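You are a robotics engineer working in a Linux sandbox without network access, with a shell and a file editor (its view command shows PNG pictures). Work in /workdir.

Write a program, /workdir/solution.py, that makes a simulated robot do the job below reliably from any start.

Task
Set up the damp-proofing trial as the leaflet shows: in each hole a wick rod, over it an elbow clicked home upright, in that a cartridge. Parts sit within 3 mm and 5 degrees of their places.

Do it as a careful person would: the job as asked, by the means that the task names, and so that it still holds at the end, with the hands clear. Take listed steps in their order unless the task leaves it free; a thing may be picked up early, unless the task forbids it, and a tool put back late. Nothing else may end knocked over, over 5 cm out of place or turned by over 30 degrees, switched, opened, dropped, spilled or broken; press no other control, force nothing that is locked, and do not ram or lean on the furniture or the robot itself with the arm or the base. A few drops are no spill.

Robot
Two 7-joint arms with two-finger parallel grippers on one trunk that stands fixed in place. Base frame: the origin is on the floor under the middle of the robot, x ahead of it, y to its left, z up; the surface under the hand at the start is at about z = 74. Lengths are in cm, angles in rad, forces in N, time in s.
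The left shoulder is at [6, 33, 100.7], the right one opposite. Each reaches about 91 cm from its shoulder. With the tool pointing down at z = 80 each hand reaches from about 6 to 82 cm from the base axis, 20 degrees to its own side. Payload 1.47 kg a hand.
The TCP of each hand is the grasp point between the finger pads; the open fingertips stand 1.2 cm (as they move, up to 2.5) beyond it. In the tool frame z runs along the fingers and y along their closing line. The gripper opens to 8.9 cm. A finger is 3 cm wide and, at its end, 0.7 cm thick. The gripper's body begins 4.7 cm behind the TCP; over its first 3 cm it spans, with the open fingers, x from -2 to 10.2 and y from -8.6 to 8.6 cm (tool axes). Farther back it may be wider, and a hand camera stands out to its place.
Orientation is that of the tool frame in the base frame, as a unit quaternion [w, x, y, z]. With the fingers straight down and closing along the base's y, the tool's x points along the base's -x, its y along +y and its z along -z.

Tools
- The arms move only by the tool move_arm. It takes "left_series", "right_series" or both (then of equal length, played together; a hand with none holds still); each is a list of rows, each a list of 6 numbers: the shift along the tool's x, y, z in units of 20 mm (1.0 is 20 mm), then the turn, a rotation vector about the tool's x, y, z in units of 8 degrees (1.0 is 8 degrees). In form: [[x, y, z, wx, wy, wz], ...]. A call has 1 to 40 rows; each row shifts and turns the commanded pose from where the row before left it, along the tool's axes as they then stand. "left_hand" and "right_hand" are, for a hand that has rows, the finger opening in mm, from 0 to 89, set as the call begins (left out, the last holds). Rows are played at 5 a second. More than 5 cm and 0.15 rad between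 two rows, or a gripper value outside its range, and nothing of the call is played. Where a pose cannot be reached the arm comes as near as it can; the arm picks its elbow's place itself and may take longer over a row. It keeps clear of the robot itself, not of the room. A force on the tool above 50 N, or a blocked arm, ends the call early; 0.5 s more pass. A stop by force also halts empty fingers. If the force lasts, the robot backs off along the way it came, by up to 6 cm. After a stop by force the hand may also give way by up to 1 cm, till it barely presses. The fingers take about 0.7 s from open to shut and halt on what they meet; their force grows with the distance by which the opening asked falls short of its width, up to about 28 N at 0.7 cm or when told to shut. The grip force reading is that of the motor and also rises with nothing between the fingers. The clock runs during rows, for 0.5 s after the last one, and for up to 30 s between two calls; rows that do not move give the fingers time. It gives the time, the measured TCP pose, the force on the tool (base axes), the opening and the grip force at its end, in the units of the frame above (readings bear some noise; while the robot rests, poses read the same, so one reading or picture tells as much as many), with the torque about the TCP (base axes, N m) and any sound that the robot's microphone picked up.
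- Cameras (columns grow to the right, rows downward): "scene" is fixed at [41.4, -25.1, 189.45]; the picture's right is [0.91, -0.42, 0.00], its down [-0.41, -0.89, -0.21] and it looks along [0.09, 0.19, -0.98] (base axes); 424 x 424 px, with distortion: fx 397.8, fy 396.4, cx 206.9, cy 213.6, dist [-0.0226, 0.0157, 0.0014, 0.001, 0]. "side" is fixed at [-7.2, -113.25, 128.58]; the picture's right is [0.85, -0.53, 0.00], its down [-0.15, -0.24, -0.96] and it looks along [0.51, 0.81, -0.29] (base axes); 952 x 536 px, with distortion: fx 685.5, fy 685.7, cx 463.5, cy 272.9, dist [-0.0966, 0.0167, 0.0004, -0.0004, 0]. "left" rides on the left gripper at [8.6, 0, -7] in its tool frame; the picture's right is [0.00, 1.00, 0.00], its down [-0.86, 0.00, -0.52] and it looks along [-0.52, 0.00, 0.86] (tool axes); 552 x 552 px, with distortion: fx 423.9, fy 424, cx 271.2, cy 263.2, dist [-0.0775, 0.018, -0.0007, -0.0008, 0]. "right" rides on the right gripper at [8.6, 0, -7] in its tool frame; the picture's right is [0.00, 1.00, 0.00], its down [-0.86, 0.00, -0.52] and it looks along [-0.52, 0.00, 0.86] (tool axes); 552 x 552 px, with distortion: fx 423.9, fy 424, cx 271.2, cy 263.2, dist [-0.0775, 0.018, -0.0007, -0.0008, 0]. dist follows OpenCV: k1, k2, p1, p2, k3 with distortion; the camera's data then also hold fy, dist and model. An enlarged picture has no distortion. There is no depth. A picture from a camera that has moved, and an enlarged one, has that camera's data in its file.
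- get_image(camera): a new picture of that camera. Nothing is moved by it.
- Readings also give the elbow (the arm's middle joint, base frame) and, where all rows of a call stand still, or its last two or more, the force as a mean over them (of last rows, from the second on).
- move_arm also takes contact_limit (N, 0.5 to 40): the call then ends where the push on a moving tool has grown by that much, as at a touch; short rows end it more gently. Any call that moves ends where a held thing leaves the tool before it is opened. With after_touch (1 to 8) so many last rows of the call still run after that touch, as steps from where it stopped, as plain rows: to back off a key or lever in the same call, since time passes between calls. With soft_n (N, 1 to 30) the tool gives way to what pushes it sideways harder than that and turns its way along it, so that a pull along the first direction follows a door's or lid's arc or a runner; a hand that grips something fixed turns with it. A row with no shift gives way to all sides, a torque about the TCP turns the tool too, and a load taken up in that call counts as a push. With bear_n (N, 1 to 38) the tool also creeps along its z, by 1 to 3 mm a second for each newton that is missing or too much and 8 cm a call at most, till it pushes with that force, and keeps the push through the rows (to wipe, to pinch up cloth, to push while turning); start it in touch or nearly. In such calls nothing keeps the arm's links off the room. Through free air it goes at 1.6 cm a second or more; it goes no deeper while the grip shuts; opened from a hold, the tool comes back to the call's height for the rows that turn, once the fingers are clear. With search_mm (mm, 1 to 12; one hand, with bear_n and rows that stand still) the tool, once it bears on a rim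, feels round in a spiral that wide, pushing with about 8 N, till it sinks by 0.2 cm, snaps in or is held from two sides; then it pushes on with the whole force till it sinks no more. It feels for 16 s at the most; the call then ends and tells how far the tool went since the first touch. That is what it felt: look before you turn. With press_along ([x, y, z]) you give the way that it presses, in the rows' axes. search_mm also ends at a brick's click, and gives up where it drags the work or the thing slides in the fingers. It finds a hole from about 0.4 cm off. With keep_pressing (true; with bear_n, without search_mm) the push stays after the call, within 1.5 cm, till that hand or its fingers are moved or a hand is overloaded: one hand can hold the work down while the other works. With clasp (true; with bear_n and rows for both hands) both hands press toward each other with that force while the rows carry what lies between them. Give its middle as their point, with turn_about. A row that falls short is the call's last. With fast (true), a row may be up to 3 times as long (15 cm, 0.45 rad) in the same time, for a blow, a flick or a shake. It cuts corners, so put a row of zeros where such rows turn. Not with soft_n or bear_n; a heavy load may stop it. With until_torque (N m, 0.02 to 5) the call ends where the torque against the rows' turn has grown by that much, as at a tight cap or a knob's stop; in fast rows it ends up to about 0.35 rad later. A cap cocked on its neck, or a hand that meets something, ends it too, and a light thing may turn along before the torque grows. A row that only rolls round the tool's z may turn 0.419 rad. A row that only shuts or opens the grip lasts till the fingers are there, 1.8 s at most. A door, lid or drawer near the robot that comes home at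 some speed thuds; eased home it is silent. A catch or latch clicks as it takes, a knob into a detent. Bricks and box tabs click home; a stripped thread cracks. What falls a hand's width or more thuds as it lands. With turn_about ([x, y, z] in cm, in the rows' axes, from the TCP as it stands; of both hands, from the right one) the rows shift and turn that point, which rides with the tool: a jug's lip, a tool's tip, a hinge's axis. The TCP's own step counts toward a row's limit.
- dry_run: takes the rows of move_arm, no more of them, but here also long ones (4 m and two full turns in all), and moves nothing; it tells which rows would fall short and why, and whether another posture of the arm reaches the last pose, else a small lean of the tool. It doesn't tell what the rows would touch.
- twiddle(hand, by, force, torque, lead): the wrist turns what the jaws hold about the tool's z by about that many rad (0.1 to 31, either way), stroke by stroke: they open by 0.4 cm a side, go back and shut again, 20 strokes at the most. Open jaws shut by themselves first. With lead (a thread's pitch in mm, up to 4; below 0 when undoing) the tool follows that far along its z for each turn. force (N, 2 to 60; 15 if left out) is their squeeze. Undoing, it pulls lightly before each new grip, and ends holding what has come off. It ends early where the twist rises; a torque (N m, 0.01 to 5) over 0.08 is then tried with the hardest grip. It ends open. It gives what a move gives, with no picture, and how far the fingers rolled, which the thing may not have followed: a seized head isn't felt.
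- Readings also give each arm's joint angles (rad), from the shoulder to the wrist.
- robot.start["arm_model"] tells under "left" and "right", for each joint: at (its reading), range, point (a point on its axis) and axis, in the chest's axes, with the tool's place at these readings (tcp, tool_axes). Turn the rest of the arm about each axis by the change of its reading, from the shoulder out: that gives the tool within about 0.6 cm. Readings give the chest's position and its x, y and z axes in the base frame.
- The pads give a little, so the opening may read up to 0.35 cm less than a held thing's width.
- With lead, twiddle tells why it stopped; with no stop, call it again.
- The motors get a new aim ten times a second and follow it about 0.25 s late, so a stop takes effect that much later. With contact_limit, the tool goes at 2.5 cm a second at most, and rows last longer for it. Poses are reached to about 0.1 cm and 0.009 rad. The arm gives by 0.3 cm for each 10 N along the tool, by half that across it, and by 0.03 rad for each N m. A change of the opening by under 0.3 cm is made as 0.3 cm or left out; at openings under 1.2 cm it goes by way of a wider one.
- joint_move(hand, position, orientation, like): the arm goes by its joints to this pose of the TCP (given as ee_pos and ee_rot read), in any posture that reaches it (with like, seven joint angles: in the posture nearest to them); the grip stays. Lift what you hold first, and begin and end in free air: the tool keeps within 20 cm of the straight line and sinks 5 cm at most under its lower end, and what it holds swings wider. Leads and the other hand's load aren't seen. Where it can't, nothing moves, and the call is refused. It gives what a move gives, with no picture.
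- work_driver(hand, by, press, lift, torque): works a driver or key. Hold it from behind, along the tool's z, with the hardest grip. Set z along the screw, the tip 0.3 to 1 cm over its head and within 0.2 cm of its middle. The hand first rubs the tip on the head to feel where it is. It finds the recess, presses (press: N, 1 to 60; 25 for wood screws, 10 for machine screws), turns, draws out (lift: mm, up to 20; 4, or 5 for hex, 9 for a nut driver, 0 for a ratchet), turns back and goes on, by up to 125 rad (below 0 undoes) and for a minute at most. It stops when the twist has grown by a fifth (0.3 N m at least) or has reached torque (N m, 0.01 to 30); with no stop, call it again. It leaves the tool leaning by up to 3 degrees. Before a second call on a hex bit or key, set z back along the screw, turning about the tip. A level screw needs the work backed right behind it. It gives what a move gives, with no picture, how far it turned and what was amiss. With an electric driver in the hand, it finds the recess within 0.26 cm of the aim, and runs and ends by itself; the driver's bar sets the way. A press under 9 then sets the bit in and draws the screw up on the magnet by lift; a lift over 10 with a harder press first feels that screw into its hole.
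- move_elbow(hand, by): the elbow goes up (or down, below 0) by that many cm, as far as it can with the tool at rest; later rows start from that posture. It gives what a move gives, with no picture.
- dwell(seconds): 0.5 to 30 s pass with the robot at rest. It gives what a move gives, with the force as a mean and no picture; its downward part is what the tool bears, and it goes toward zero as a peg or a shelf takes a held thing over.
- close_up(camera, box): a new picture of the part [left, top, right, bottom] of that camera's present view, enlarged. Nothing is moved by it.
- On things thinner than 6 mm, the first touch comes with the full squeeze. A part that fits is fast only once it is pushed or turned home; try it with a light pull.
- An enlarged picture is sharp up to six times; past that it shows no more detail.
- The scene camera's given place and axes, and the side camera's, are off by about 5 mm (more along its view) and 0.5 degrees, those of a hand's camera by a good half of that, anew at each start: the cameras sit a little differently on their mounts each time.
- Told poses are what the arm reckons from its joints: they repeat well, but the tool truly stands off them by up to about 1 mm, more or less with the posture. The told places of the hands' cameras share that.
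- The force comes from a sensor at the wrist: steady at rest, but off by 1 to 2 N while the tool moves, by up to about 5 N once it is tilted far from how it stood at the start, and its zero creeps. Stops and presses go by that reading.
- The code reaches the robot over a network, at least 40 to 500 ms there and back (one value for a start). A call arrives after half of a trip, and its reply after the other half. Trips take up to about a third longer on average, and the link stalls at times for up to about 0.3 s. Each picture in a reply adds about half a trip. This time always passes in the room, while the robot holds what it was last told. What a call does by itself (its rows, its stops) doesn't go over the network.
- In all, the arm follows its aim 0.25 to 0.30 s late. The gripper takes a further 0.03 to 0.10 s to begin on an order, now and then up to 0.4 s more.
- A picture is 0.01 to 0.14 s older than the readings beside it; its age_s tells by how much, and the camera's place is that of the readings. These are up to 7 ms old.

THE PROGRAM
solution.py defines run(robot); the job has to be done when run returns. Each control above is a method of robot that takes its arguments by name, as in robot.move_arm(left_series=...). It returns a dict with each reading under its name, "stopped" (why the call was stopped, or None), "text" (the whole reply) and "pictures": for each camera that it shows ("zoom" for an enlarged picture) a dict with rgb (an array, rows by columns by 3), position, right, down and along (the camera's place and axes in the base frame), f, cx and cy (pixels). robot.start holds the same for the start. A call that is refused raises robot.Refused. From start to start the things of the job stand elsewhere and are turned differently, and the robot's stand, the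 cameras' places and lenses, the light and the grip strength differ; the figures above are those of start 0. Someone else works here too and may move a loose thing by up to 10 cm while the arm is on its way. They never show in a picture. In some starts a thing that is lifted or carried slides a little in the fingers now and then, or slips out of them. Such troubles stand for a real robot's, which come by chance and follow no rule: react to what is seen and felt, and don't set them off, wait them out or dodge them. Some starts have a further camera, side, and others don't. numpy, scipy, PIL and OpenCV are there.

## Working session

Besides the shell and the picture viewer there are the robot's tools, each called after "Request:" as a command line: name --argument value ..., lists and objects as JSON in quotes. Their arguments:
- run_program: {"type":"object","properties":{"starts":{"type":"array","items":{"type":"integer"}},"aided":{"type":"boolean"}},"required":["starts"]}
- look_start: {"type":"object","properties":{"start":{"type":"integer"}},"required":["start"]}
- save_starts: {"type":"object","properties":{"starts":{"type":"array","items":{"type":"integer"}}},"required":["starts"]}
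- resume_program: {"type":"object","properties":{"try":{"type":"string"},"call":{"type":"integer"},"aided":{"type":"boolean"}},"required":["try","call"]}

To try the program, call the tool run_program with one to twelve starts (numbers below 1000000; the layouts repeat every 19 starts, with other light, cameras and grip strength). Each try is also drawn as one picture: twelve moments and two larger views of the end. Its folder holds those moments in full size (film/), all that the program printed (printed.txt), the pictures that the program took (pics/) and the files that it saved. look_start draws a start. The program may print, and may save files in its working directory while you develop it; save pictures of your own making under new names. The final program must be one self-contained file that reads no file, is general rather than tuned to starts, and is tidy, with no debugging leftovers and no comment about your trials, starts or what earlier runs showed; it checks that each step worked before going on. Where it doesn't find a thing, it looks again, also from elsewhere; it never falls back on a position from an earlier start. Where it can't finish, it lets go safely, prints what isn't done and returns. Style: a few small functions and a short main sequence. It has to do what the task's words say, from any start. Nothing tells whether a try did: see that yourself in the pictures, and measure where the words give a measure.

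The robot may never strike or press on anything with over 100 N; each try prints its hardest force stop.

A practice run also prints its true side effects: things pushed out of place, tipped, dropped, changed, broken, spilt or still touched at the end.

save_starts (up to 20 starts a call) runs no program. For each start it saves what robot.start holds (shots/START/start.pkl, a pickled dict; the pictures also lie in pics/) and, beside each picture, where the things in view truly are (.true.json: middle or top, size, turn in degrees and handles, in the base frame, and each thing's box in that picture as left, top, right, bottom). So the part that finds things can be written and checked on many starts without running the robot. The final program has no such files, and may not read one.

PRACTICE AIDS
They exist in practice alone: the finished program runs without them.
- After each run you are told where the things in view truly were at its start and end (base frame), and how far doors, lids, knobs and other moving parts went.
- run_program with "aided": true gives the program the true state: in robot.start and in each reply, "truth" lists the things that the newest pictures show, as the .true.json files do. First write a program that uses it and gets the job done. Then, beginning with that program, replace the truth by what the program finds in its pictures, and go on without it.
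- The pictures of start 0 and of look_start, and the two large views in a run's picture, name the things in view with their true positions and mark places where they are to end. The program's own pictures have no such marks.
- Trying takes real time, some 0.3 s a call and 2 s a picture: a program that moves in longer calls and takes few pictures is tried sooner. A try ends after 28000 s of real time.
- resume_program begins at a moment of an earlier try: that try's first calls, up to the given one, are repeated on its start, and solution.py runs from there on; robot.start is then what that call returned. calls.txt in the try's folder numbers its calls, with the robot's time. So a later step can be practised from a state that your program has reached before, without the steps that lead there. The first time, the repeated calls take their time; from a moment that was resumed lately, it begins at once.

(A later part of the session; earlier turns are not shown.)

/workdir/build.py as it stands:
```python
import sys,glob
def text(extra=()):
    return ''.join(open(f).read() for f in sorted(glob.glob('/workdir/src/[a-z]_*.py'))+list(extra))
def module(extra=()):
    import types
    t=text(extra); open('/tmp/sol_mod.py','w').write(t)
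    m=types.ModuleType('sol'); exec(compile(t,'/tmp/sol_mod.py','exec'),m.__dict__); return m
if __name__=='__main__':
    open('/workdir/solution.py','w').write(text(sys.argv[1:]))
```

```bash
cd /workdir && cat src/c_view.py src/d_kinds.py
```

```text
# ---------------------------------------------------------------- pictures

def ramp(values, low, high):
    return np.clip((values - low) / (high - low), 0, 1)


def tones(rgb):
    """Red against green, blue against green, and lightness, all as logarithms."""
    logs = np.log(cv2.GaussianBlur(rgb.astype(np.float32), (0, 0), 0.9) + 8)
    return logs[..., 0] - logs[..., 1], logs[..., 2] - logs[..., 1], logs[..., 1]


def colour_cast(pictures):
    """How a camera tints things, judged by the teal table top."""
    warm, cool, light = tones(np.vstack([picture["rgb"] for picture in pictures]))
    teal = (warm < np.percentile(warm, 15) + 0.06) & (cool < 0.22) & (light > 3.9)
    return np.median(warm[teal]) + 0.2, np.median(cool[teal]) - 0.02


def colour_maps(rgb, cast):
    """For each colour, how well every pixel has it."""
    warm, cool, light = tones(rgb)
    warm, cool = warm - cast[0], cool - cast[1]
    blue, red = ramp(cool, 0.14, 0.28), ramp(warm, 0.2, 0.32)
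    teal = ramp(-warm, 0.06, 0.13) * (1 - blue)
    lit = light[(teal > 0.5) & (light > 3.7)]
    light = light - np.percentile(lit if lit.size > 3000 else light, 65)
    wood = ramp(-cool, 0.12, 0.22) * ramp(light, -0.6, -0.3) * (1 - red)
    grey = (1 - np.maximum(teal, blue)) * ramp(cool, -0.22, -0.12) * (1 - ramp(warm, 0.08, 0.16))
    return {"blue": blue, "red": red, "teal": teal, "wood": wood, "dark": -1.5 * light,
            "pale": grey * ramp(light, -0.3, 0.3), "label": np.maximum(grey * ramp(light, -0.6, -0.3), blue)}


def camera_pose(picture):
    return frame(picture["position"], np.transpose([picture["right"], picture["down"], picture["along"]]))


class View:
    """A picture without distortion, sorted by colour, with the place it was taken from."""

    def __init__(self, picture, pose, cast):
        self.pose = pose
        self.lens = np.array([[picture["f"], 0, picture["cx"]],
                              [0, picture.get("fy", picture["f"]), picture["cy"]], [0, 0, 1]])
        rgb = cv2.undistort(picture["rgb"], self.lens, np.array(picture.get("dist", np.zeros(5)), float))
        self.rgb = cv2.GaussianBlur(rgb.astype(np.float32), (0, 0), 0.7)
        self.colours = colour_maps(rgb, cast)
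        self.hidden, self.sizes = np.zeros(rgb.shape[:2], bool), None

    def project(self, points):
        local = place(inverse(self.pose), points) @ self.lens.T
        return local[..., :2] / np.maximum(local[..., 2:], 0.5)

    def spot(self, pixel, height):
        """Where the ray through a pixel meets a level plane."""
        ray = self.pose[:3, :3] @ np.linalg.solve(self.lens, (*pixel, 1))
        return self.pose[:3, 3] + ray * (height - self.pose[2, 3]) / min(ray[2], -0.05)

    def read(self, image, pixels, outside=0):
        """An image's values at an array of pixels."""
        pixels = np.asarray(pixels, np.float32)
        return cv2.remap(np.asarray(image, np.float32), pixels[..., 0], pixels[..., 1], cv2.INTER_LINEAR,
                         borderValue=(outside,) * 3)

    def cover(self, shape, pose, grow=0):
        """The pixels that a shape covers."""
        mask = np.zeros(self.hidden.shape, np.uint8)
        for solid in shape:
            hull = cv2.convexHull(np.round(self.project(place(pose, solid.corners))).astype(np.int32))
            cv2.fillConvexPoly(mask, hull, 1)
            if grow:
                cv2.polylines(mask, [hull], True, 1, 2 * grow)
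        return mask > 0

    def outline(self, solid, pose):
        """Points along a solid's outline, with their outward directions in the picture."""
        corners = place(pose, solid.corners)
        pixels = self.project(corners)
        order = cv2.convexHull(pixels.astype(np.float32), returnPoints=False)[:, 0]
        sides = pixels[np.roll(order, -1)] - pixels[order]
        lengths = np.linalg.norm(sides, axis=1) + 1e-6
        along = np.arange(1.5, lengths.sum(), max(3, lengths.sum() / 500))
        side = np.searchsorted(np.cumsum(lengths), along)
        rest = ((np.cumsum(lengths)[side] - along) / lengths[side])[:, None]
        points = rest * corners[order][side] + (1 - rest) * corners[np.roll(order, -1)][side]
        return points, sides[side][:, ::-1] * (1, -1) / lengths[side, None]

    def edges(self, shape, pose, reach, hidden):
        """For the visible outline points: point, direction, distance to the picture's edge, its strength."""
        steps = np.arange(-reach - 2, reach + 2.1, 0.5)
        found = [np.zeros((0, 7))]
        for solid in shape:
            points, normals = self.outline(solid, pose)
            if not len(points):
                continue
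            pixels = self.project(points)[:, None] + steps[:, None] * normals[:, None]
            covered = self.cover([other for other in shape if other is not solid], pose)
            seen = self.read(hidden, pixels, 1)[:, 2 * reach:2 * reach + 9].max(1) < 0.5
            seen &= self.read(covered, pixels)[:, 2 * reach + 7] < 0.5
            colour, rgb = self.read(self.colours[solid.colour], pixels), self.read(self.rgb, pixels)
            drop = np.clip(colour[:, :-8] - colour[:, 8:], 0, 1) * (self.read(hidden, pixels, 1)[:, 4:-4] < 0.5)
            slope = np.linalg.norm(rgb[:, 5:-3] - rgb[:, 3:-5], axis=2)
            score = drop * slope * np.exp(-(steps[4:-4] / reach) ** 2)
            best = score.argmax(1)
            near = (np.abs(np.arange(score.shape[1]) - best[:, None]) <= 3) * slope ** 3 + 1e-9
            strength = drop[np.arange(len(best)), best] * ramp(slope[np.arange(len(best)), best], 2, 8)
            found.append(np.c_[points, normals, near @ steps[4:-4] / near.sum(1), strength][seen])
        return np.split(np.vstack(found), [3, 5, 6], axis=1)


def fit(shapes, pose, views, freedom, pivot=None, reaches=(10, 6, 4, 3, 3)):
    """Move shapes until their outlines lie on the pictures' edges; gives the pose and the share that does.

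    The freedom tells how far they may shift along and turn about the pivot's axes. Views come with hidden pixels.
    """
    pivot = frame(pose[:3, 3]) if pivot is None else pivot
    scale, moved, share = np.r_[freedom[:3], np.radians(freedom[3:])], np.zeros(6), 0.0
    for reach in reaches:
        now = pivot @ twist(moved * scale) @ inverse(pivot) @ pose
        rows = []
        for (view, hidden), shape in itertools.product(views, shapes):
            points, normals, offsets, strengths = view.edges(shape, now, reach, hidden)
            local = place(inverse(view.pose), points)
            pull = np.c_[normals, -np.sum(normals * local[:, :2], 1) / local[:, 2]] * view.lens[0, 0] / local[:, 2:]
            pull = pull @ view.pose[:3, :3].T @ pivot[:3, :3]
            rows.append(np.c_[pull, np.cross(place(inverse(pivot), points), pull), offsets, strengths])
        rows = np.vstack(rows)
        if len(rows) < 10:
            return pose, 0.0
        slopes, offsets, strengths = rows[:, :6] * scale, rows[:, 6], rows[:, 7]
        step = np.zeros(6)
        for width in np.geomspace(reach, reach / 4, 6):
            weighted = slopes.T * strengths / (1 + ((offsets - slopes @ step) / width) ** 2) ** 2 / reach
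            step = np.linalg.solve(weighted @ slopes + np.eye(6), weighted @ offsets - moved)
        moved += step
        share = float(np.mean((np.abs(offsets - slopes @ step) < 2) & (strengths > 0.25)))
    return pivot @ twist(moved * scale) @ inverse(pivot) @ pose, share


# ---------------------------------------------------------------- the kinds of things

class Kind:
    """What is known beforehand about one kind of thing."""

    def __init__(self, name, shape, girth, postures, count=len(HOLES)):
        self.name, self.shape, self.girth, self.count = name, shape, girth, count
        self.colour = shape[0].colour
        self.corners = np.vstack([solid.corners[::max(1, len(solid.corners) // 16)] for solid in shape])
        self.skin = np.vstack([solid.skin(1.0) for solid in shape])
        self.middle = (self.skin.min(0) + self.skin.max(0)) / 2
        self.size = np.ptp(self.skin, axis=0).max()
        self.restings = [shift(z=TABLE_Z) @ spin("z", yaw) @ posture for posture, yaws in postures for yaw in yaws]


class Part(Kind):
    """A kind of thing that goes into the wall: where it sits, from where it comes and how it may be held."""

    def __init__(self, name, shape, girth, postures, seat, way_in, grips, turns):
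        super().__init__(name, shape, girth, postures)
        self.seat, self.way_in, self.grips = seat, np.array(way_in, float), grips
        self.turns = [spin("z", yaw) for yaw in turns]


class Grip:
    """A point between the fingertips, laid on a point of the part; across is its place along their width."""

    def __init__(self, width, point, tilt, across=0.0, yaw=0.0, cost=0.0, final=True):
        self.width, self.cost, self.final = width, cost, final
        self.pose = hand_pose(point, yaw, tilt) @ shift(across, 0, -fingertip(width))


HALF_TURN, FULL_TURN = range(0, 180, 6), range(0, 360, 15)
rack = Kind("rack", RACK, 1.8, [(frame(), HALF_TURN)], 1)
rest = Kind("wick rest", REST, 1.0, [(frame(), HALF_TURN)], 1)
rod = Part(
    "wick rod", ROD, 0.4, [(shift(z=0.6), HALF_TURN), (shift(z=2.0), HALF_TURN)],
    seat=shift(2.92), way_in=(9.6, 0, 0), turns=(0, 180),
    grips=[Grip(1.2, (x, 0, z), tilt, 1.49, cost=abs(tilt - 12) / 30 + z + abs(x - 1.2) / 4)
           for x in (1.2, -0.5, -2.5) for z in (-0.75, -0.4) for tilt in (12, 4, 24)])
elbow = Part(
    "elbow", ELBOW, 0.8, [(shift(z=1.175), FULL_TURN), (shift(z=1.2) @ spin("x", 87), FULL_TURN),
                          (shift(z=1.2) @ spin("x", -87), FULL_TURN), (shift(z=1.3) @ spin("y", -90), FULL_TURN)],
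    seat=shift(-4.7), way_in=(5.0, 0, 0), turns=(0,),
    grips=[Grip(2.35, (4.15, 0, -0.7), 4, 1.49)]
    + [Grip(2.7, (0, 0, 1.7), 0, yaw=yaw, cost=1, final=False) for yaw in range(0, 360, 30)]
    + [Grip(2.7, (0, 0, 2.5), tilt, yaw=yaw, cost=2, final=False) for yaw in (-90, 90) for tilt in (-45, 45)]
    + [Grip(2.35, (2.0, 0, 0.2), tilt, yaw=yaw, cost=2, final=False) for yaw, tilt in ((0, -45), (180, 45))])
cartridge = Part(
    "cartridge", CARTRIDGE, 1.5, [(frame(), [0]), (shift(z=2.1) @ ALONG_X, FULL_TURN)],
    seat=shift(-4.7, 0, 1.2), way_in=(0, 0, -4.0), turns=FULL_TURN,
    grips=[Grip(4.2, (np.sin(np.radians(tilt)), 0, 11.7 - np.cos(np.radians(tilt))), tilt, cost=abs(tilt) / 60)
           for tilt in (0, 15, -15, 30, -33, 45, 60)])
```

```bash
cd /workdir && cat src/e_bench.py
```

```text
# ---------------------------------------------------------------- what stands on the table

ON_TABLE = (1, 1, 0.02, 0.05, 0.05, 8)


class Thing:
    def __init__(self, kind, pose, seen_from=np.inf):
        self.kind, self.pose, self.seen_from = kind, pose, seen_from
        self.hole, self.setbacks = None, 0

    def middle(self):
        return place(self.pose, self.kind.middle)


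def overhead(views, colour, height):
    """A map of a colour on a level plane: one cell for each square centimetre of GROUND."""
    points = np.dstack([GROUND, np.full(GROUND.shape[:2], height)])
    return sum(view.read(view.colours[colour] * ~view.hidden, view.project(points)) for view in views)


GROUND = np.dstack(np.meshgrid(np.arange(0, 121.0), np.arange(-100, 101.0), indexing="ij"))


def find_wall(views):
    """The pose of the middle of the wall's front foot, or None."""
    votes = np.minimum(*[np.clip(overhead(views, "red", z) - overhead(views, "teal", z), -1, 1)
                         for z in (TABLE_Z + 1, TABLE_Z + 13.5)])
    guesses = []
    for yaw in range(-45, 46, 3):
        stamp = np.zeros((61, 61), np.float32)
        footprint = place(spin("z", yaw), WALL[0].corners - (5, 0, 0))[:, 1::-1]
        cv2.fillConvexPoly(stamp, cv2.convexHull(np.round(0.96 * footprint + 30).astype(np.int32)), 1)
        score = cv2.filter2D(votes, -1, stamp / stamp.sum(), borderType=cv2.BORDER_CONSTANT)
        guesses.append((score.max(), *GROUND[np.unravel_index(score.argmax(), score.shape)], yaw))
    score, x, y, yaw = max(guesses)
    pose, share = fit([WALL], shift(x, y, TABLE_Z) @ spin("z", yaw) @ shift(-5), [(view, view.hidden) for view in views],
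                      (3, 3, 0.01, 0.01, 0.01, 5), reaches=(20, 12, 8, 5, 3))
    return pose if score > 0.5 and share > 0.3 else None


def find_table(views):
    """The outline of the table top."""
    teal = cv2.morphologyEx((overhead(views, "teal", TABLE_Z) > 0.7).astype(np.uint8), cv2.MORPH_OPEN, np.ones((5, 5)))
    count, labels, stats, middles = cv2.connectedComponentsWithStats(teal)
    ours = [n for n in range(1, count) if stats[n, cv2.CC_STAT_AREA] > 60 and abs(middles[n, 0] - 100) < 60]
    return cv2.convexHull(GROUND[np.isin(labels, ours)].astype(np.float32))


class Bench:
    """The wall, the table and every thing on it, kept up to date from pictures."""

    def __init__(self, wall, table):
        self.wall, self.table, self.things = wall, table, []

    def all(self, kind):
        return [thing for thing in self.things if thing.kind is kind]

    def loose(self, kind):
        return [thing for thing in self.all(kind) if thing.hole is None]

    def inland(self, point):
        """How far a point lies from the table's edge."""
        return cv2.pointPolygonTest(self.table, (float(point[0]), float(point[1])), True)

    def gap(self, shape, pose, points):
        local = place(inverse(pose), points)
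        return min(solid.gap(local).min() for solid in shape)

    def room(self, poses, skin, ignore=()):
        """The least distance, up to 3 cm, between a moving skin and the wall or the things."""
        points, least = np.vstack([place(pose, skin) for pose in poses]), 3.0
        standing = [(thing.kind.shape, thing.pose) for thing in self.things if thing not in ignore]
        for shape, pose in [(WALL, self.wall), (LEAFLET_STAND, self.wall)] + standing:
            corners = place(pose, np.vstack([solid.corners for solid in shape]))
            near = points[np.all((points > corners.min(0) - least) & (points < corners.max(0) + least), 1)]
            if len(near):
                least = min(least, self.gap(shape, pose, near))
        return min(least, 2 * (points[:, 2].min() - TABLE_Z))

    def hiding(self, view, kind, pose, itself=None):
        """The pixels where something else stands in front of a thing."""
        eye, hidden = view.pose[:3, 3], view.hidden.copy()
        away = np.linalg.norm(place(pose, kind.middle) - eye)
        for other in self.things:
            nearer = np.linalg.norm(other.middle() - eye) < away or kind.colour == "wood"
            if other is not itself and other.kind.colour != "wood" and nearer:
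                hidden |= view.cover(other.kind.shape, other.pose, 3)
        sight = eye + np.linspace(0.3, 0.93, 15)[:, None, None] * (place(pose, kind.corners) - eye)
        if self.gap(WALL, self.wall, sight.reshape(-1, 3)) < -0.3:
            hidden |= view.cover(WALL, self.wall, 4)
        return hidden

    def examine(self, view, kind, pose, freedom=ON_TABLE, itself=None):
        """Fit a thing to a picture: its pose, how well that matches, and how much of it shows."""
        hidden = self.hiding(view, kind, pose, itself)
        shown = view.read(~hidden, view.project(place(pose, kind.corners))[None]).mean()
        if shown < 0.2:
            return pose, 0.0, shown
        pose, share = fit([kind.shape], pose, [(view, hidden)], freedom, frame(place(pose, kind.middle)))
        area = view.cover(kind.shape[:1], pose) & ~hidden
        colour = view.colours[kind.colour]
        if kind.colour == "wood":
            colour, share = np.maximum(colour, view.colours["pale"]) - view.colours["teal"], 1.5 * share
        return pose, min(share, colour[area].mean() if area.any() else 0), shown

    def observe(self, views):
        """Follow the known things in pictures, forget those that are gone and add new ones."""
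        for kind, view in itertools.product((rack, rest, cartridge, elbow, rod), views):
            for thing in self.loose(kind):
                self.follow(view, thing)
            self.discover(view, kind)

    def follow(self, view, thing):
        pose, match, shown = self.examine(view, thing.kind, thing.pose, itself=thing)
        away = np.linalg.norm(thing.middle() - view.pose[:3, 3]) / max(shown, 0.1) ** 2
        if match > 0.6 and (away < 1.2 * thing.seen_from or shown > 0.9 and distance(pose, thing.pose) > 0.8):
            thing.pose, thing.seen_from = pose, away
        if shown > 0.6 and (match < 0.4 or not self.possible(thing.kind, thing.pose)):
            self.things.remove(thing)

    def discover(self, view, kind):
        """Try to explain each patch of a kind's colour that no known thing accounts for."""
        known = view.hidden | view.cover(LEAFLET_STAND, self.wall, 3)
        for thing in self.things:
            if thing.kind.colour != "wood" or kind.colour == "wood":
                known |= view.cover(thing.kind.shape, thing.pose, 3)
        colour = view.colours[kind.colour]
        evidence = (colour - view.colours["teal"] if kind.colour == "wood" else 2 * colour - 1) * ~known
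        girth = cv2.distanceTransform((evidence > 0.2).astype(np.uint8), cv2.DIST_L2, 3) * self.pixel_size(view)
        for _ in range(12):
            if girth.max() < kind.girth:
                break
            seed = np.array(np.unravel_index(girth.argmax(), girth.shape)[::-1])
            thing = self.identify(view, kind, seed, evidence)
            if thing:
                self.things.append(thing)
                explained = view.cover(kind.shape, thing.pose, 3)
                evidence[explained], girth[explained] = 0, 0
            cv2.circle(girth, tuple(map(int, seed)), int(max(2.0, 2 * kind.girth) / self.pixel_size(view)[seed[1], seed[0]]), 0, -1)

    def pixel_size(self, view):
        """The width of each pixel on the table, in cm; nothing where it does not show the table."""
        if view.sizes is None:
            rows, columns = np.indices(view.hidden.shape)
            fall = np.dstack([columns, rows, np.ones_like(rows)]) @ (view.pose[:3, :3] @ np.linalg.inv(view.lens))[2]
            sizes = (view.pose[2, 3] - TABLE_Z) / np.maximum(-fall, 0.05) / view.lens[0, 0]
            points = [(*corner, z) for corner in self.table[:, 0] for z in (TABLE_Z, TABLE_Z + 10)]
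            over_table = view.cover([Solid(frame(), points, (0, 0, 0), 0, None)], frame())
            view.sizes = (sizes * (sizes < 0.2) * over_table).astype(np.float32)
        return view.sizes

    def identify(self, view, kind, seed, evidence):
        """The thing that best explains the patch round a pixel, if any does."""
        best = (0.62, None)
        for pose in [pose for pose in guess_poses(view, kind, seed, evidence) if self.possible(kind, pose)][:4]:
            pose, match, shown = self.examine(view, kind, pose)
            if match > best[0] and shown > (0.3 if kind is cartridge else 0.55) and self.possible(kind, pose):
                away = np.linalg.norm(place(pose, kind.middle) - view.pose[:3, 3]) / shown ** 2
                best = (match + 0.05, Thing(kind, pose, away))
        return best[1]

    def possible(self, kind, pose):
        """Whether a thing could rest like this."""
        middle, skin = place(pose, kind.middle), place(pose, kind.skin)
        if self.inland(middle) < -1 or self.gap(WALL + LEAFLET_STAND, self.wall, skin) < -1:
            return False
        if kind is rod and self.all(rest):
            on_rest = any(self.gap(REST, thing.pose, [middle * (1, 1, 0) + (0, 0, TABLE_Z)]) < 0.5 for thing in self.all(rest))
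            return on_rest == (middle[2] > TABLE_Z + 1.3)
        return True


def guess_poses(view, kind, seed, evidence):
    """Resting poses of a thing that cover a pixel, those that agree best with the evidence first."""
    away = np.linalg.norm(view.spot(seed, TABLE_Z + kind.middle[2]) - view.pose[:3, 3])
    scale = 44 * away / (kind.size * view.lens[0, 0])
    lens = np.float32([[scale, 0, 64 - scale * seed[0]], [0, scale, 64 - scale * seed[1]]])
    window = cv2.warpAffine(cv2.GaussianBlur(evidence, (0, 0), 0.4 / scale), lens, (129, 129))
    guesses = []
    for resting in kind.restings:
        middle, pixel = place(resting, kind.middle), seed
        for _ in range(2):
            pose, stamp = frame(view.spot(pixel, middle[2]) - middle) @ resting, np.zeros((65, 65), np.float32)
            for solid in kind.shape:
                corners = 8 * (scale * (view.project(place(pose, solid.corners)) - pixel) + 32)
                cv2.fillConvexPoly(stamp, cv2.convexHull(corners.astype(np.int32)), 1, shift=3)
            score = cv2.matchTemplate(window, stamp, cv2.TM_CCORR) - 1e4 * (1 - stamp[::-1, ::-1])
            pixel = seed + (np.array(cv2.minMaxLoc(score)[3]) - 32) / scale
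        guesses.append((-score.max(), frame(view.spot(pixel, middle[2]) - middle) @ resting))
    return [pose for _, pose in sorted(guesses, key=lambda guess: guess[0])]
```

```bash
cd /workdir && cat src/f_arm.py src/g_plan.py; cat t14.py
```

```text
# ---------------------------------------------------------------- the arms

MAX_STRETCH = 63.5


class Kinematics:
    """One arm's joints, to find out where it reaches and in which posture."""

    SWIVELS = np.array([-1.1, -0.8, -0.5, -0.25, 0.0, 0.3, 0.6])

    def __init__(self, start, name):
        model = start["arm_model"][name]
        chest = frame(start["chest position"], np.transpose(start["chest axes"]))
        self.rest, self.limits = np.array(model["at"]), np.array(model["range"])
        self.axes = np.array(model["axis"]) @ chest[:3, :3].T
        self.points = place(chest, model["point"])
        self.tool = chest @ frame(model["tcp"], np.transpose(model["tool_axes"]))
        self.side = 1 if name == "left" else -1

    def forward(self, joints):
        """Tool places, axes and Jacobians for a batch of joint angles."""
        vectors = (joints - self.rest)[:, :, None] * self.axes
        turns = Rotation.from_rotvec(vectors.reshape(-1, 3)).as_matrix().reshape(-1, 7, 3, 3)
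        turn, offset = np.tile(np.eye(3), (len(joints), 1, 1)), np.zeros((len(joints), 3))
        axes, points = np.zeros_like(vectors), np.zeros_like(vectors)
        for j in range(7):
            axes[:, j], points[:, j] = turn @ self.axes[j], turn @ self.points[j] + offset
            turn = turn @ turns[:, j]
            offset = points[:, j] - turn @ self.points[j]
        tcp = turn @ self.tool[:3, 3] + offset
        jacobian = np.concatenate([np.cross(axes, tcp[:, None] - points), 30 * axes], 2)
        return tcp, turn @ self.tool[:3, :3], jacobian.transpose(0, 2, 1)

    def stretch(self, pose):
        """Distance from the shoulder to the wrist; the straight arm spans 64.9 cm."""
        hub = place(pose, (0, 0, -24.7)) - self.points[0]
        along = hub @ pose[:3, 2]
        return float(np.hypot(along, np.linalg.norm(hub - along * pose[:3, 2]) - 7.6))

    def posture(self, pose):
        """Comfortable joint angles for a pose, or None."""
        if self.stretch(pose) > MAX_STRETCH:
            return None
        bearing = np.radians(heading(place(pose, (0, 0, -20)) - self.points[0]))
        joints = np.tile([0, -0.2, 0, 1.7, 0, 1.4, 0.0], (len(self.SWIVELS), 1))
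        joints[:, 2] = self.SWIVELS
        joints[:, 0] = -self.side * bearing - self.SWIVELS
        _, turn, jacobian = self.forward(joints)
        roll_axis = jacobian[:, 3:, 6] / 30
        joints[:, 6] = np.arctan2(np.sum(np.cross(turn[:, :, 0], pose[:3, 0]) * roll_axis, 1),
                                  turn[:, :, 0] @ pose[:3, 0])
        for _ in range(25):
            tcp, turn, jacobian = self.forward(joints)
            off = Rotation.from_matrix(pose[:3, :3] @ turn.transpose(0, 2, 1)).as_rotvec()
            error = np.c_[pose[:3, 3] - tcp, 30 * off]
            if np.abs(error).max() < 0.02:
                break
            jacobian[:, :, 2] = 0
            damped = jacobian @ jacobian.transpose(0, 2, 1) + 2 * np.eye(6)
            change = (jacobian.transpose(0, 2, 1) @ np.linalg.solve(damped, error[:, :, None]))[:, :, 0]
            joints += change / np.maximum(1, np.abs(change).max(1, keepdims=True) / 0.5)
        joints[:, 6] = (joints[:, 6] + np.pi) % (2 * np.pi) - np.pi
        room = np.minimum(joints - self.limits[:, 0], self.limits[:, 1] - joints).min(1)
        cost = np.abs(self.SWIVELS + 0.2) + 4 * np.maximum(0, 0.4 - room)
        cost[(np.abs(error).max(1) > 0.1) | (room < 0.08)] = np.inf
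        return joints[cost.argmin()] if np.isfinite(cost.min()) else None
MAX_STRETCH=64.0

    def winding(self, pose):
        """The hand's turn about the vertical, from 0 to 360 degrees between the ends of the last joint's range."""
        return (heading(pose[:3, 1]) - 90 - heading(pose[:3, 3] - self.points[0]) - 8 * self.side) % 360

    def strain(self, pose):
        """How awkward a pose is; infinite if it is of no use."""
        lean, stretch = np.degrees(np.arccos(np.clip(-pose[2, 2], -1, 1))), self.stretch(pose)
        if lean > 63 or abs(pose[2, 1]) > 0.12 or stretch > MAX_STRETCH:
            return np.inf
        return lean / 60 + max(0, stretch - 55) / 6 + max(0, abs(self.winding(pose) - 180) - 140) / 60

    def within_reach(self, pose):
        """The pose, drawn toward the shoulder if it lies too far out."""
        back = (self.points[0] - pose[:3, 3]) * (1, 1, 0)
        for _ in range(40):
            if self.stretch(pose) > MAX_STRETCH - 0.5:
                pose = frame(back / np.linalg.norm(back)) @ pose
        return pose

    def whole_turns(self, start, start_joint, goal, goal_joint):
        """The whole turns about the vertical that keep the last joint in its range between two poses."""
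        swing = heading(goal[:3, 3] - self.points[0]) - heading(start[:3, 3] - self.points[0])
        needed = self.side * np.degrees(goal_joint - start_joint) + swing
        return round((needed - np.degrees(turn_between(start, goal)[2])) / 360)


class Setback(Exception):
    """A step went wrong and has to be taken again."""


class Arm(Kinematics):
    """One arm with its gripper and its camera."""

    def __init__(self, robot, name):
        super().__init__(robot.start, name)
        self.robot, self.name, self.reply = robot, name, robot.start
        self.aim, self.opening, self.snapped = self.pose, 8.9, False
        self.cast, self.camera_error = (0, 0), frame()
        self.rest_pose = hand_pose((22, 50 * self.side, 112), 50 * self.side + 50 * self.side)

    def read(self, what):
        return np.array(self.reply[f"{self.name}_{what}"], float)

    @property
    def pose(self):
        return frame(self.read("ee_pos"), Rotation.from_quat(np.roll(self.read("ee_rot"), -1)).as_matrix())

    @property
    def gap(self):
        return float(self.read("finger_gap"))

    def follow(self, way, opening=None, **options):
        """Move along poses; tells why the move ended early, if it did."""
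        if opening is not None:
            self.opening, options[f"{self.name}_hand"] = opening, 10 * opening
        for first in range(0, len(way), 40):
            piece = way[first:first + 40]
            self.reply = self.robot.move_arm(**{f"{self.name}_series": rows_along(self.aim, piece)}, **options)
            self.snapped |= "snap" in self.reply["text"]
            stop = self.reply["stopped"] or ("out of reach" if "out of reach" in self.reply["text"] else None)
            self.aim = self.pose if stop else piece[-1]
            if stop:
                return stop
        return None

    def go(self, pose, step=2.5, **options):
        return self.follow(between(self.aim, pose, step), **options)

    def settle(self, pose):
        """Go to a pose and take out what the arm sags."""
        stop = self.go(pose, 1.0)
        for _ in range(2):
            if not stop and (distance(self.pose, pose) > 0.03 or angle(self.pose, pose) > 0.2):
                stop = self.go(pose @ inverse(self.pose) @ self.aim)
                self.aim = self.aim if stop else pose
        return stop

    def jaws(self, opening):
        self.follow([self.aim] * 4, opening)

    def can_follow(self, way):
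        coarse = way[::-1][::-(-len(way) // 40)][::-1]
        reply = self.robot.dry_run(**{f"{self.name}_series": rows_along(self.aim, coarse)})
        return "would fall short" not in reply["text"]

    def swing_to(self, pose):
        """Go by the joints to a pose in free air, in a comfortable posture."""
        joints = self.posture(pose)
        if joints is None:
            raise Setback("out of reach")
        orientation = np.roll(Rotation.from_matrix(pose[:3, :3]).as_quat(), 1)
        try:
            self.reply = self.robot.joint_move(hand=self.name, position=pose[:3, 3].tolist(),
                                               orientation=orientation.tolist(), like=joints.tolist())
        except self.robot.Refused as refusal:
            raise Setback(str(refusal)) from refusal
        self.aim = self.pose

    def photograph(self):
        return self.robot.get_image(camera=self.name)["pictures"][self.name]

    def view(self, picture, pose, gap):
        view = View(picture, camera_pose(picture) @ self.camera_error, self.cast)
        view.hidden = view.cover(fingers(gap, PADS + LINKS[:2]), pose, 3)
        return view

    def look(self):
        return self.view(self.photograph(), self.pose, self.gap)

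    def calibrate(self, shots):
        """Find the camera's tint, and its true place from where the open fingers show in its pictures."""
        picture, pose, gap = shots[0]
        self.cast = colour_cast([shot[0] for shot in shots])
        mount = inverse(pose) @ camera_pose(picture)
        view = View({**picture, "rgb": np.max([shot[0]["rgb"] for shot in shots], 0)}, mount, self.cast)
        view.hidden[-70:] = True
        moved, share = fit([fingers(gap, PADS)], frame(), [(view, view.hidden)], (0.2, 0.2, 0.4, 0.17, 0.17, 0.17),
                           mount, reaches=(30, 20, 12, 8, 5, 3, 3))
        if share > 0.5:
            self.camera_error = inverse(moved @ mount) @ mount


# ---------------------------------------------------------------- planning

HOVER, LIFT = 7.0, 2.5


def back_off(pose, by):
    return pose @ shift(z=-by)


def skin_with(kind, held, gap):
    """The hand's skin together with that of the part it holds."""
    return np.vstack([hand_skin(round(gap, 1)), place(held, kind.skin)])


def routes(bench, arm, start, goal, skin, turns=0, ignore=()):
    """Clear ways between two poses, the low and straight ones first."""
    tight = min(1.0, bench.room([start, goal], skin, ignore) - 0.1)
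    middle = (start[:3, 3] + goal[:3, 3]) / 2
    detours = (None, middle - (12, 0, 0), (start[0, 3], goal[1, 3]), (goal[0, 3], start[1, 3]))
    for rise, detour in itertools.product((0, 2.5, 5, 8, 12, 16, 20, 24), detours):
        height = max(start[2, 3], goal[2, 3]) + rise
        first, last = [arm.within_reach(raised(pose, height - pose[2, 3])) for pose in (start, goal)]
        across = between(first, last, roll=turns)
        if detour is not None:
            bend = np.interp(np.linspace(0, 1, len(across) + 1)[1:], (0, 0.5, 1), (0, 1, 0))
            aside = np.r_[detour[:2] - (first[:2, 3] + last[:2, 3]) / 2, 0]
            across = [frame(aside * part) @ pose for part, pose in zip(bend, across)]
            across = [pose for a, b in zip([first] + across, across) for pose in between(a, b)]
        ends = between(start, first, 2.0), between(last, goal, 2.0)
        if (max(map(arm.stretch, across)) < MAX_STRETCH and bench.room(across, skin, ignore) > 1.0
                and bench.room(ends[0] + ends[1], skin, ignore) > tight):
            yield ends[0] + across + ends[1]


class Stance:
    """The hand at one end of a move, with the poses it passes through there."""

    def __init__(self, bench, arm, grip, pose, passes, ignore):
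        self.bench, self.arm, self.grip, self.pose, self.passes, self.ignore = bench, arm, grip, pose, passes, ignore
        self.cost, self.winding, self.misses = arm.strain(pose), arm.winding(pose), 0

    def joints(self):
        return self.arm.posture(self.pose)

    def opening(self):
        """How wide the fingers have room to open; None if the hand has no room or reach."""
        poses, width = self.passes(self.pose), self.grip.width
        if max(map(self.arm.stretch, poses)) > MAX_STRETCH + 0.5:
            return None
        for opening, margin in ((width + 2.0, 0.55), (width + 1.0, 0.25)):
            if (self.bench.room(poses, hand_skin(round(opening, 1)), self.ignore) > margin
                    and self.bench.room([self.pose], hand_skin(width), self.ignore) > 0.25):
                return opening if self.joints is not None else None
        return None


class Goal:
    """Where a part is to go: into a hole, given as its pose, or onto the table."""

    def __init__(self, bench, kind, pose, hole=None):
        self.bench, self.kind, self.pose, self.hole = bench, kind, pose, hole
        self.way_in = np.array([0, 0, -LIFT]) if hole is None else bench.wall[:3, :3] @ kind.way_in
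        self.direction = self.way_in / np.linalg.norm(self.way_in)

    def ready(self, hand):
        """The hand's pose just before the part goes in."""
        return frame(-self.way_in) @ hand

    def deepest(self, hand):
        """The hand's pose with the part home, or as far in as the fingers may go."""
        if self.hole is None or self.kind is not rod:
            return hand
        tips = place(inverse(self.bench.wall) @ hand, hand_skin(1.2))
        return frame(-self.direction * max(0, tips[tips[:, 2] < 14.5, 0].max() + 0.5)) @ hand

    def passes(self, hand):
        end = self.deepest(hand)
        poses = between(self.ready(hand), end) + [self.ready(hand), back_off(end, 4)]
        return poses + ([frame(-self.direction * by) @ end for by in (7, 10, 13)] if self.kind is rod else [])

    def stances(self, arm, grip, ignore):
        ignore = ignore + [thing for thing in self.bench.things if self.hole is not None and thing.hole == self.hole]
        hands = [self.pose @ turn @ grip.pose for turn in self.kind.turns]
        stances = [Stance(self.bench, arm, grip, self.deepest(hand), lambda _, hand=hand: self.passes(hand), ignore)
                   for hand in hands]
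        for stance, hand in zip(stances, hands):
            stance.ready = self.ready(hand)
        return [stance for stance in stances if np.isfinite(stance.cost)]


class Move:
    """One arm's way of taking a thing to a goal."""

    def __init__(self, thing, goal, pick, drop, cost):
        self.thing, self.goal, self.pick, self.drop, self.cost, self.arm = thing, goal, pick, drop, cost, pick.arm

    def works(self):
        pick, drop, arm = self.pick, self.drop, self.arm
        if pick.misses > 1 or pick.opening is None or drop.opening is None:
            return False
        skin = skin_with(self.thing.kind, inverse(pick.pose) @ self.thing.pose, pick.grip.width)
        turns = arm.whole_turns(pick.pose, pick.joints[6], drop.pose, drop.joints[6])
        way = next(routes(pick.bench, arm, raised(pick.pose, LIFT), drop.ready, skin, turns, drop.ignore), None)
        pick.misses += way is None
        return way is not None


def picks_of(bench, arms, thing):
    """The ways to take hold of a thing, by arm and grip."""
    def approach(pose):
        return [back_off(pose, by) for by in (0, 1.5, 3, 5, HOVER)]

    picks = {}
    for arm, grip in itertools.product(arms, thing.kind.grips):
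        stances = [Stance(bench, arm, grip, thing.pose @ turn @ grip.pose, approach, [thing]) for turn in thing.kind.turns]
        picks[arm, grip] = [stance for stance in stances if np.isfinite(stance.cost)]
    return picks


def best_move(picks, goal, favourite=None):
    """The easiest move that works, given the picks of each thing."""
    moves = []
    for thing in picks:
        for (arm, grip), stances in picks[thing].items():
            if stances and (grip.final or goal.hole is None):
                base = grip.cost + distance(thing.pose, goal.pose) / 80 + thing.setbacks + 0.3 * (arm is not favourite)
                moves += [Move(thing, goal, pick, drop, base + pick.cost + drop.cost + abs(pick.winding - drop.winding) / 300)
                          for drop in goal.stances(arm, grip, [thing]) for pick in stances]
    return next((move for move in sorted(moves, key=lambda move: move.cost) if move.works()), None)


def in_the_way(bench, point):
    """Whether something tall here would hinder the hands at the rods and the holes."""
    x, y, _ = place(inverse(bench.wall), point)
    return x < 0 and abs(y) < 30


def free_spots(bench, thing, near, keep_off):
    """Places on the table, well apart, where a thing has room to stand; the handiest first."""
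    column = np.array([(0, 0, z) for z in (2, 5, 9, 13)], float) + (0, 0, TABLE_Z)
    others = [other for other in bench.things if other is not thing]
    rated = []
    for x, y in itertools.product(np.arange(-24, 20, 2.0), np.arange(-60, 61, 2.0)):
        spot = place(bench.wall, (x, y, 0)) * (1, 1, 0)
        behind = x > -6 and abs(y) < 34
        if behind or bench.inland(spot) < 6 or keep_off and in_the_way(bench, spot):
            continue
        if keep_off and any(other.kind in (rod, elbow) and other.hole is None
                            and np.linalg.norm(other.middle()[:2] - spot[:2]) < 16 for other in others):
            continue
        room = min([bench.gap(other.kind.shape, other.pose, column + spot) for other in others
                    if np.linalg.norm(other.middle()[:2] - spot[:2]) < other.kind.size / 2 + 10] + [9.0])
        if room > 4:
            rated.append((np.linalg.norm(spot[:2] - near[:2]) - 4 * room - 2 * min(bench.inland(spot), 12), spot))
    spots = []
    for _, spot in sorted(rated, key=lambda pair: pair[0]):
        if all(np.linalg.norm(spot - other) > 5 for other in spots):
            spots.append(spot)
    upright = frame(turn=bench.wall[:3, :3]) @ thing.kind.restings[0]
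    return [frame(spot - upright[:3, :3] @ thing.kind.middle * (1, 1, 0)) @ upright for spot in spots]


def move_aside(bench, arms, thing, onward=None):
    """A move to a free spot: out of the way, or to where the thing can be taken on to a further goal."""
    picks, home = {thing: picks_of(bench, arms, thing)}, thing.pose
    if not any(stance.opening for stances in picks[thing].values() for stance in stances):
        return None
    near = thing.middle() if onward is None else place(onward.pose, (-12, 0, 0)) * 0.6 + thing.middle() * 0.4
    for spot in free_spots(bench, thing, near, keep_off=onward is None)[:25]:
        move = best_move(picks, Goal(bench, thing.kind, spot))
        if move and onward is not None:
            thing.pose = spot
            move = best_move({thing: picks_of(bench, arms, thing)}, onward) and move
            thing.pose = home
        if move:
            return move
    return None


def next_move(bench, arms, kind, hole, favourite):
    """The move that puts a part into a hole, or else one that prepares for that."""
    goal = Goal(bench, kind, bench.wall @ HOLES[hole] @ kind.seat, hole)
    hindrances = [thing for thing in bench.loose(cartridge) if kind is not cartridge and in_the_way(bench, thing.middle())
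                  and thing.middle()[2] > TABLE_Z + 4 and thing.setbacks < 4]
    things = sorted(bench.loose(kind), key=lambda thing: distance(thing.pose, goal.pose) + 80 * thing.setbacks)
    moves = itertools.chain(
        (move_aside(bench, arms, thing) for thing in sorted(hindrances, key=lambda thing: thing.pose[1, 3])),
        (best_move({thing: picks_of(bench, arms, thing) for thing in things}, goal, favourite) for _ in [goal]),
        (move_aside(bench, arms, thing, goal) for thing in things))
    return next(filter(None, moves), None)
import build, pickle, numpy as np, time, sys, truth, walls, glob, json, data
S=build.module(); np.set_printoptions(precision=1,suppress=True,linewidth=200)
def thing(t):
    n=t['name']; c=np.array(t['centre'])
    if n=='wick rod': return S.Thing(S.rod,S.frame(c)@S.spin('z',t['yaw']+90))
    if n=='feed elbow': return S.Thing(S.elbow,S.frame(c)@S.spin('z',t['yaw']+90)@S.shift(-2.3,0,-1.325))
    if n=='fluid cartridge' and t['tilt']<5: return S.Thing(S.cartridge,S.frame(c-(0,0,7.2)))
    if n=='fluid cartridge': return S.Thing(S.cartridge,S.frame(c)@S.spin('z',180)@S.ALONG_X@S.shift(z=-7.25))
def make(s):
    x,y=walls.W[s]; wall=S.shift(x,y,74)
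    b=S.Bench(wall,np.float32([[[x-27,y-65]],[[x+48,y-65]],[[x+48,y+65]],[[x-27,y+65]]]))
    b.things=[t for t in map(thing,truth.things(s)) if t]
    R=b.all(S.rod); P=R[0].pose.copy(); P[:3,3]=np.mean([r.pose[:3,3] for r in R],0)-(0,0,2)
    b.things+=[S.Thing(S.rest,P),S.Thing(S.rack,S.shift(x-6.875,y-36,74))]
    class Rb: start=pickle.load(open(f'shots/{s}/start.pkl','rb'))
    return b,[S.Arm(Rb,n) for n in ('left','right')]
def desc(m):
    def tl(P): return f"y{S.wrapped(S.heading(P[:3,1])-90):.0f}t{-np.degrees(np.arcsin(P[2,0])):.0f}"
    n=m.arm.whole_turns(m.pick.pose,m.pick.joints[6],m.drop.pose,m.drop.joints[6])
    return f"{m.arm.name[0].upper()}{m.thing.kind.name[0]}{m.goal.hole if m.goal.hole is not None else m.goal.pose[:2,3].round().astype(int).tolist()}"+(f"[{tl(m.pick.pose)}>{tl(m.drop.pose)}]" if m.thing.kind is S.cartridge or not m.pick.grip.final else '')+('@' if n else '')+(f"s{max(m.arm.stretch(m.drop.pose),m.arm.stretch(m.pick.pose)):.0f}" if max(m.arm.stretch(m.drop.pose),m.arm.stretch(m.pick.pose))>60 else '')
if __name__=='__main__':
  for s in [int(a) for a in sys.argv[1:]] or range(19):
    b,arms=make(s); t0=time.time(); out=[]; fav=None
    for kind in (S.rod,S.elbow,S.cartridge):
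        for hole in (4,3,2,1,0):
            for _ in range(8):
                m=S.next_move(b,arms,kind,hole,fav)
                if m is None: out.append(f'FAIL-{kind.name}{hole}'); break
                out.append(desc(m)); m.thing.pose=m.goal.pose; m.thing.hole=m.goal.hole; fav=m.arm
                if m.goal.hole is not None: break
    print(s,f'{time.time()-t0:.0f}s',len(out),' '.join(out),flush=True)
```

```bash
cd /workdir && sed -i '/^MAX_STRETCH=64.0$/d' src/f_arm.py && cat build.py && (timeout 500 python3 t14.py 0 1 2 3 4 5 6 7 8 > v/p1.txt 2>&1 & timeout 500 python3 t14.py 9 10 11 12 13 14 15 16 17 18 > v/p2.txt 2>&1; wait); cat v/p1.txt v/p2.txt
```

```text
import sys,glob
def text(extra=()):
    return ''.join(open(f).read() for f in sorted(glob.glob('/workdir/src/[a-z]_*.py'))+list(extra))
def module(extra=()):
    import types
    t=text(extra); open('/tmp/sol_mod.py','w').write(t)
    m=types.ModuleType('sol'); exec(compile(t,'/tmp/sol_mod.py','exec'),m.__dict__); return m
if __name__=='__main__':
    open('/workdir/solution.py','w').write(text(sys.argv[1:]))
0 67s 17 Rc[61, -45][y60t0>y30t0] Lc[75, 37][y135t-15>y-180t-15] Lw4 Lw3 Lw2 Lw1 Rw0 FAIL-elbow4 FAIL-elbow3 FAIL-elbow2 FAIL-elbow1 FAIL-elbow0 Lc4[y-180t-15>y165t-15] Rc3[y-180t-15>y-135t-15] Rc2[y30t0>y75t0] Rc1[y75t0>y120t0] Rc0[y30t0>y60t0]
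1 70s 17 Rc[53, -35][y90t0>y60t0] Rc[69, -21][y75t0>y45t0] FAIL-wick rod4 Lw3 Rw2 Rw1 Rw0 FAIL-elbow4 FAIL-elbow3 FAIL-elbow2 FAIL-elbow1 FAIL-elbow0 Lc4[y-15t0>y60t0] Lc3[y105t-15>y150t-15] Rc2[y45t0>y90t0] Rc1[y75t0>y120t0] Rc0[y60t0>y75t0]
2 68s 17 Rc[58, -45][y120t0>y75t0] Rc[74, -31][y-165t-15>y165t-15] Lw4 Lw3 Rw2 Rw1 Rw0 FAIL-elbow4 FAIL-elbow3 FAIL-elbow2 FAIL-elbow1 FAIL-elbow0 Rc4[y-180t-15>y-135t-15]s60 Rc3[y-165t-15>y-105t-15] Rc2[y30t0>y75t0] FAIL-cartridge1 FAIL-cartridge0
3 54s 18 Rc[57, -35][y60t0>y30t0] Rc[69, -35][y105t0>y75t0] Rc[79, -21][y-135t-15>y-165t-15]s60 Lw4@ Lw3 Lw2 Lw1 Rw0 FAIL-elbow4 FAIL-elbow3 FAIL-elbow2 FAIL-elbow1 FAIL-elbow0 Lc4[y120t-33>y-180t-33] Rc3[y-180t-33>y-135t-33] Rc2[y-105t-15>y-135t-15] Rc1[y45t0>y90t0] Rc0[y75t0>y105t0]
4 66s 18 Rc[68, -44][y75t0>y45t0] Rc[84, -26][y-165t-33>y-180t-33] Lc[80, 42][y135t-33>y165t-33] Lw4 Lw3 Lw2 Rw1 Rw0 FAIL-elbow4 FAIL-elbow3 FAIL-elbow2 FAIL-elbow1 FAIL-elbow0 Lc4[y-165t-33>y-180t-33] Rc3[y-180t-33>y-135t-33] Rc2[y165t-15>y-150t-15] Rc1[y-150t-15>y-105t-15] Rc0[y-180t-33>y-165t-33]
5 80s 17 Rc[40, -38][y120t0>y75t0] Rc[74, -30][y-135t-15>y-165t-15] Lw4 Lw3 Rw2 Rw1 Lw0 FAIL-elbow4 FAIL-elbow3 FAIL-elbow2 FAIL-elbow1 FAIL-elbow0 Rc4[y-180t-33>y-120t-33] Rc3[y135t-15>y-135t-15] Rc2[y30t0>y75t0] Rc1[y75t0>y120t0] Rc0[y75t0>y120t0]
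6 78s 16 Rc[43, -45][y120t0>y75t0] Rw4s62 Rw3 Rw2 Rw1 Rw0 FAIL-elbow4 FAIL-elbow3 FAIL-elbow2 FAIL-elbow1 FAIL-elbow0 Rc4[y-165t-15>y-120t-15] Rc3[y90t0>y135t0] Rc2[y30t0>y75t0] Rc1[y105t0>y150t0] Rc0[y75t0>y105t0]
9 55s 17 Rc[71, -35][y75t0>y45t0] Rc[79, -21][y-150t-15>y-165t-15]s60 Lw4 Lw3 Lw2 Rw1 Rw0 FAIL-elbow4 FAIL-elbow3 FAIL-elbow2 FAIL-elbow1 FAIL-elbow0 Lc4[y120t-33>y-180t-33] Rc3[y-180t-33>y-135t-33] Rc2[y-120t-15>y-135t-15] Rc1[y45t0>y90t0] Rc0[y-60t0>y-30t0]
10 49s 17 Rc[79, -24][y-150t-15>y-180t-15] Lc[79, 70][y165t-33>y-150t-33]s61 Lw4 Lw3 Lw2 Lw1 Lw0@ FAIL-elbow4 FAIL-elbow3 FAIL-elbow2 FAIL-elbow1 FAIL-elbow0 Lc4[y-180t-33>y-150t-33] Lc3[y135t-33>y-180t-33] Rc2[y-180t-33>y-150t-33] Rc1[y-180t-15>y-150t-15] Lc0[y-150t-33>y135t-33]s61
11 67s 17 Rc[40, -54][y75t0>y30t0] Rc[64, -44][y75t0>y30t0] Rw4 Rw3 Rw2 Lw1 Lw0 FAIL-elbow4 FAIL-elbow3 FAIL-elbow2 FAIL-elbow1 FAIL-elbow0 Rc4[y45t0>y90t0] Rc3[y60t0>y135t0] Rc2[y45t0>y105t0] Rc1[y75t0>y120t0] Rc0[y105t0>y150t0]
12 91s 18 Rc[41, -41][y120t0>y75t0] Rc[69, -21][y75t0>y60t0] Rc[59, -35][y150t0>y105t0] FAIL-wick rod4 Rw3s62 Rw2 Rw1 Lw0 FAIL-elbow4 FAIL-elbow3 FAIL-elbow2 FAIL-elbow1 FAIL-elbow0 Lc4[y105t-15>y-180t-15] Rc3[y-165t-15>y-120t-15] Rc2[y60t0>y105t0] Rc1[y75t0>y120t0] Rc0[y-75t0>y-30t0]
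13 69s 17 Rc[50, -35][y-180t0>y135t0] Lc[64, 53][y30t0>y90t0] Lw4 Lw3 Rw2 Rw1 Rw0 FAIL-elbow4 FAIL-elbow3 FAIL-elbow2 FAIL-elbow1 FAIL-elbow0 Lc4[y75t0>y60t0] Rc3[y-150t-15>y-105t-15] Rc2[y60t0>y105t0] Rc1[y90t0>y135t0] Rc0[y45t0>y75t0]
14 85s 18 Rc[56, -50][y-180t0>y150t0] Rc[68, -50][y-60t0>y-90t0] Rc[74, -40][y-150t-15>y-180t-15] Lw4 Lw3 Lw2 Lw1 Rw0 FAIL-elbow4 FAIL-elbow3 FAIL-elbow2 FAIL-elbow1 FAIL-elbow0 Rc4[y-180t-15>y-135t-15] Rc3[y60t0>y120t0] Rc2[y45t0>y105t0] Rc1[y75t0>y120t0] Rc0[y-180t-15>y-165t-15]
15 73s 17 Rc[61, -45][y120t0>y75t0] Rc[69, -31][y105t0>y75t0] Lw4 Rw3 Rw2 Rw1 Rw0 FAIL-elbow4 FAIL-elbow3 FAIL-elbow2 FAIL-elbow1 FAIL-elbow0 Rc4[y-165t-15>y-120t-15] Rc3[y30t0>y90t0] Rc2[y-75t0>y-15t0] Rc1[y-105t0>y-60t0] Rc0[y60t0>y75t0]
```

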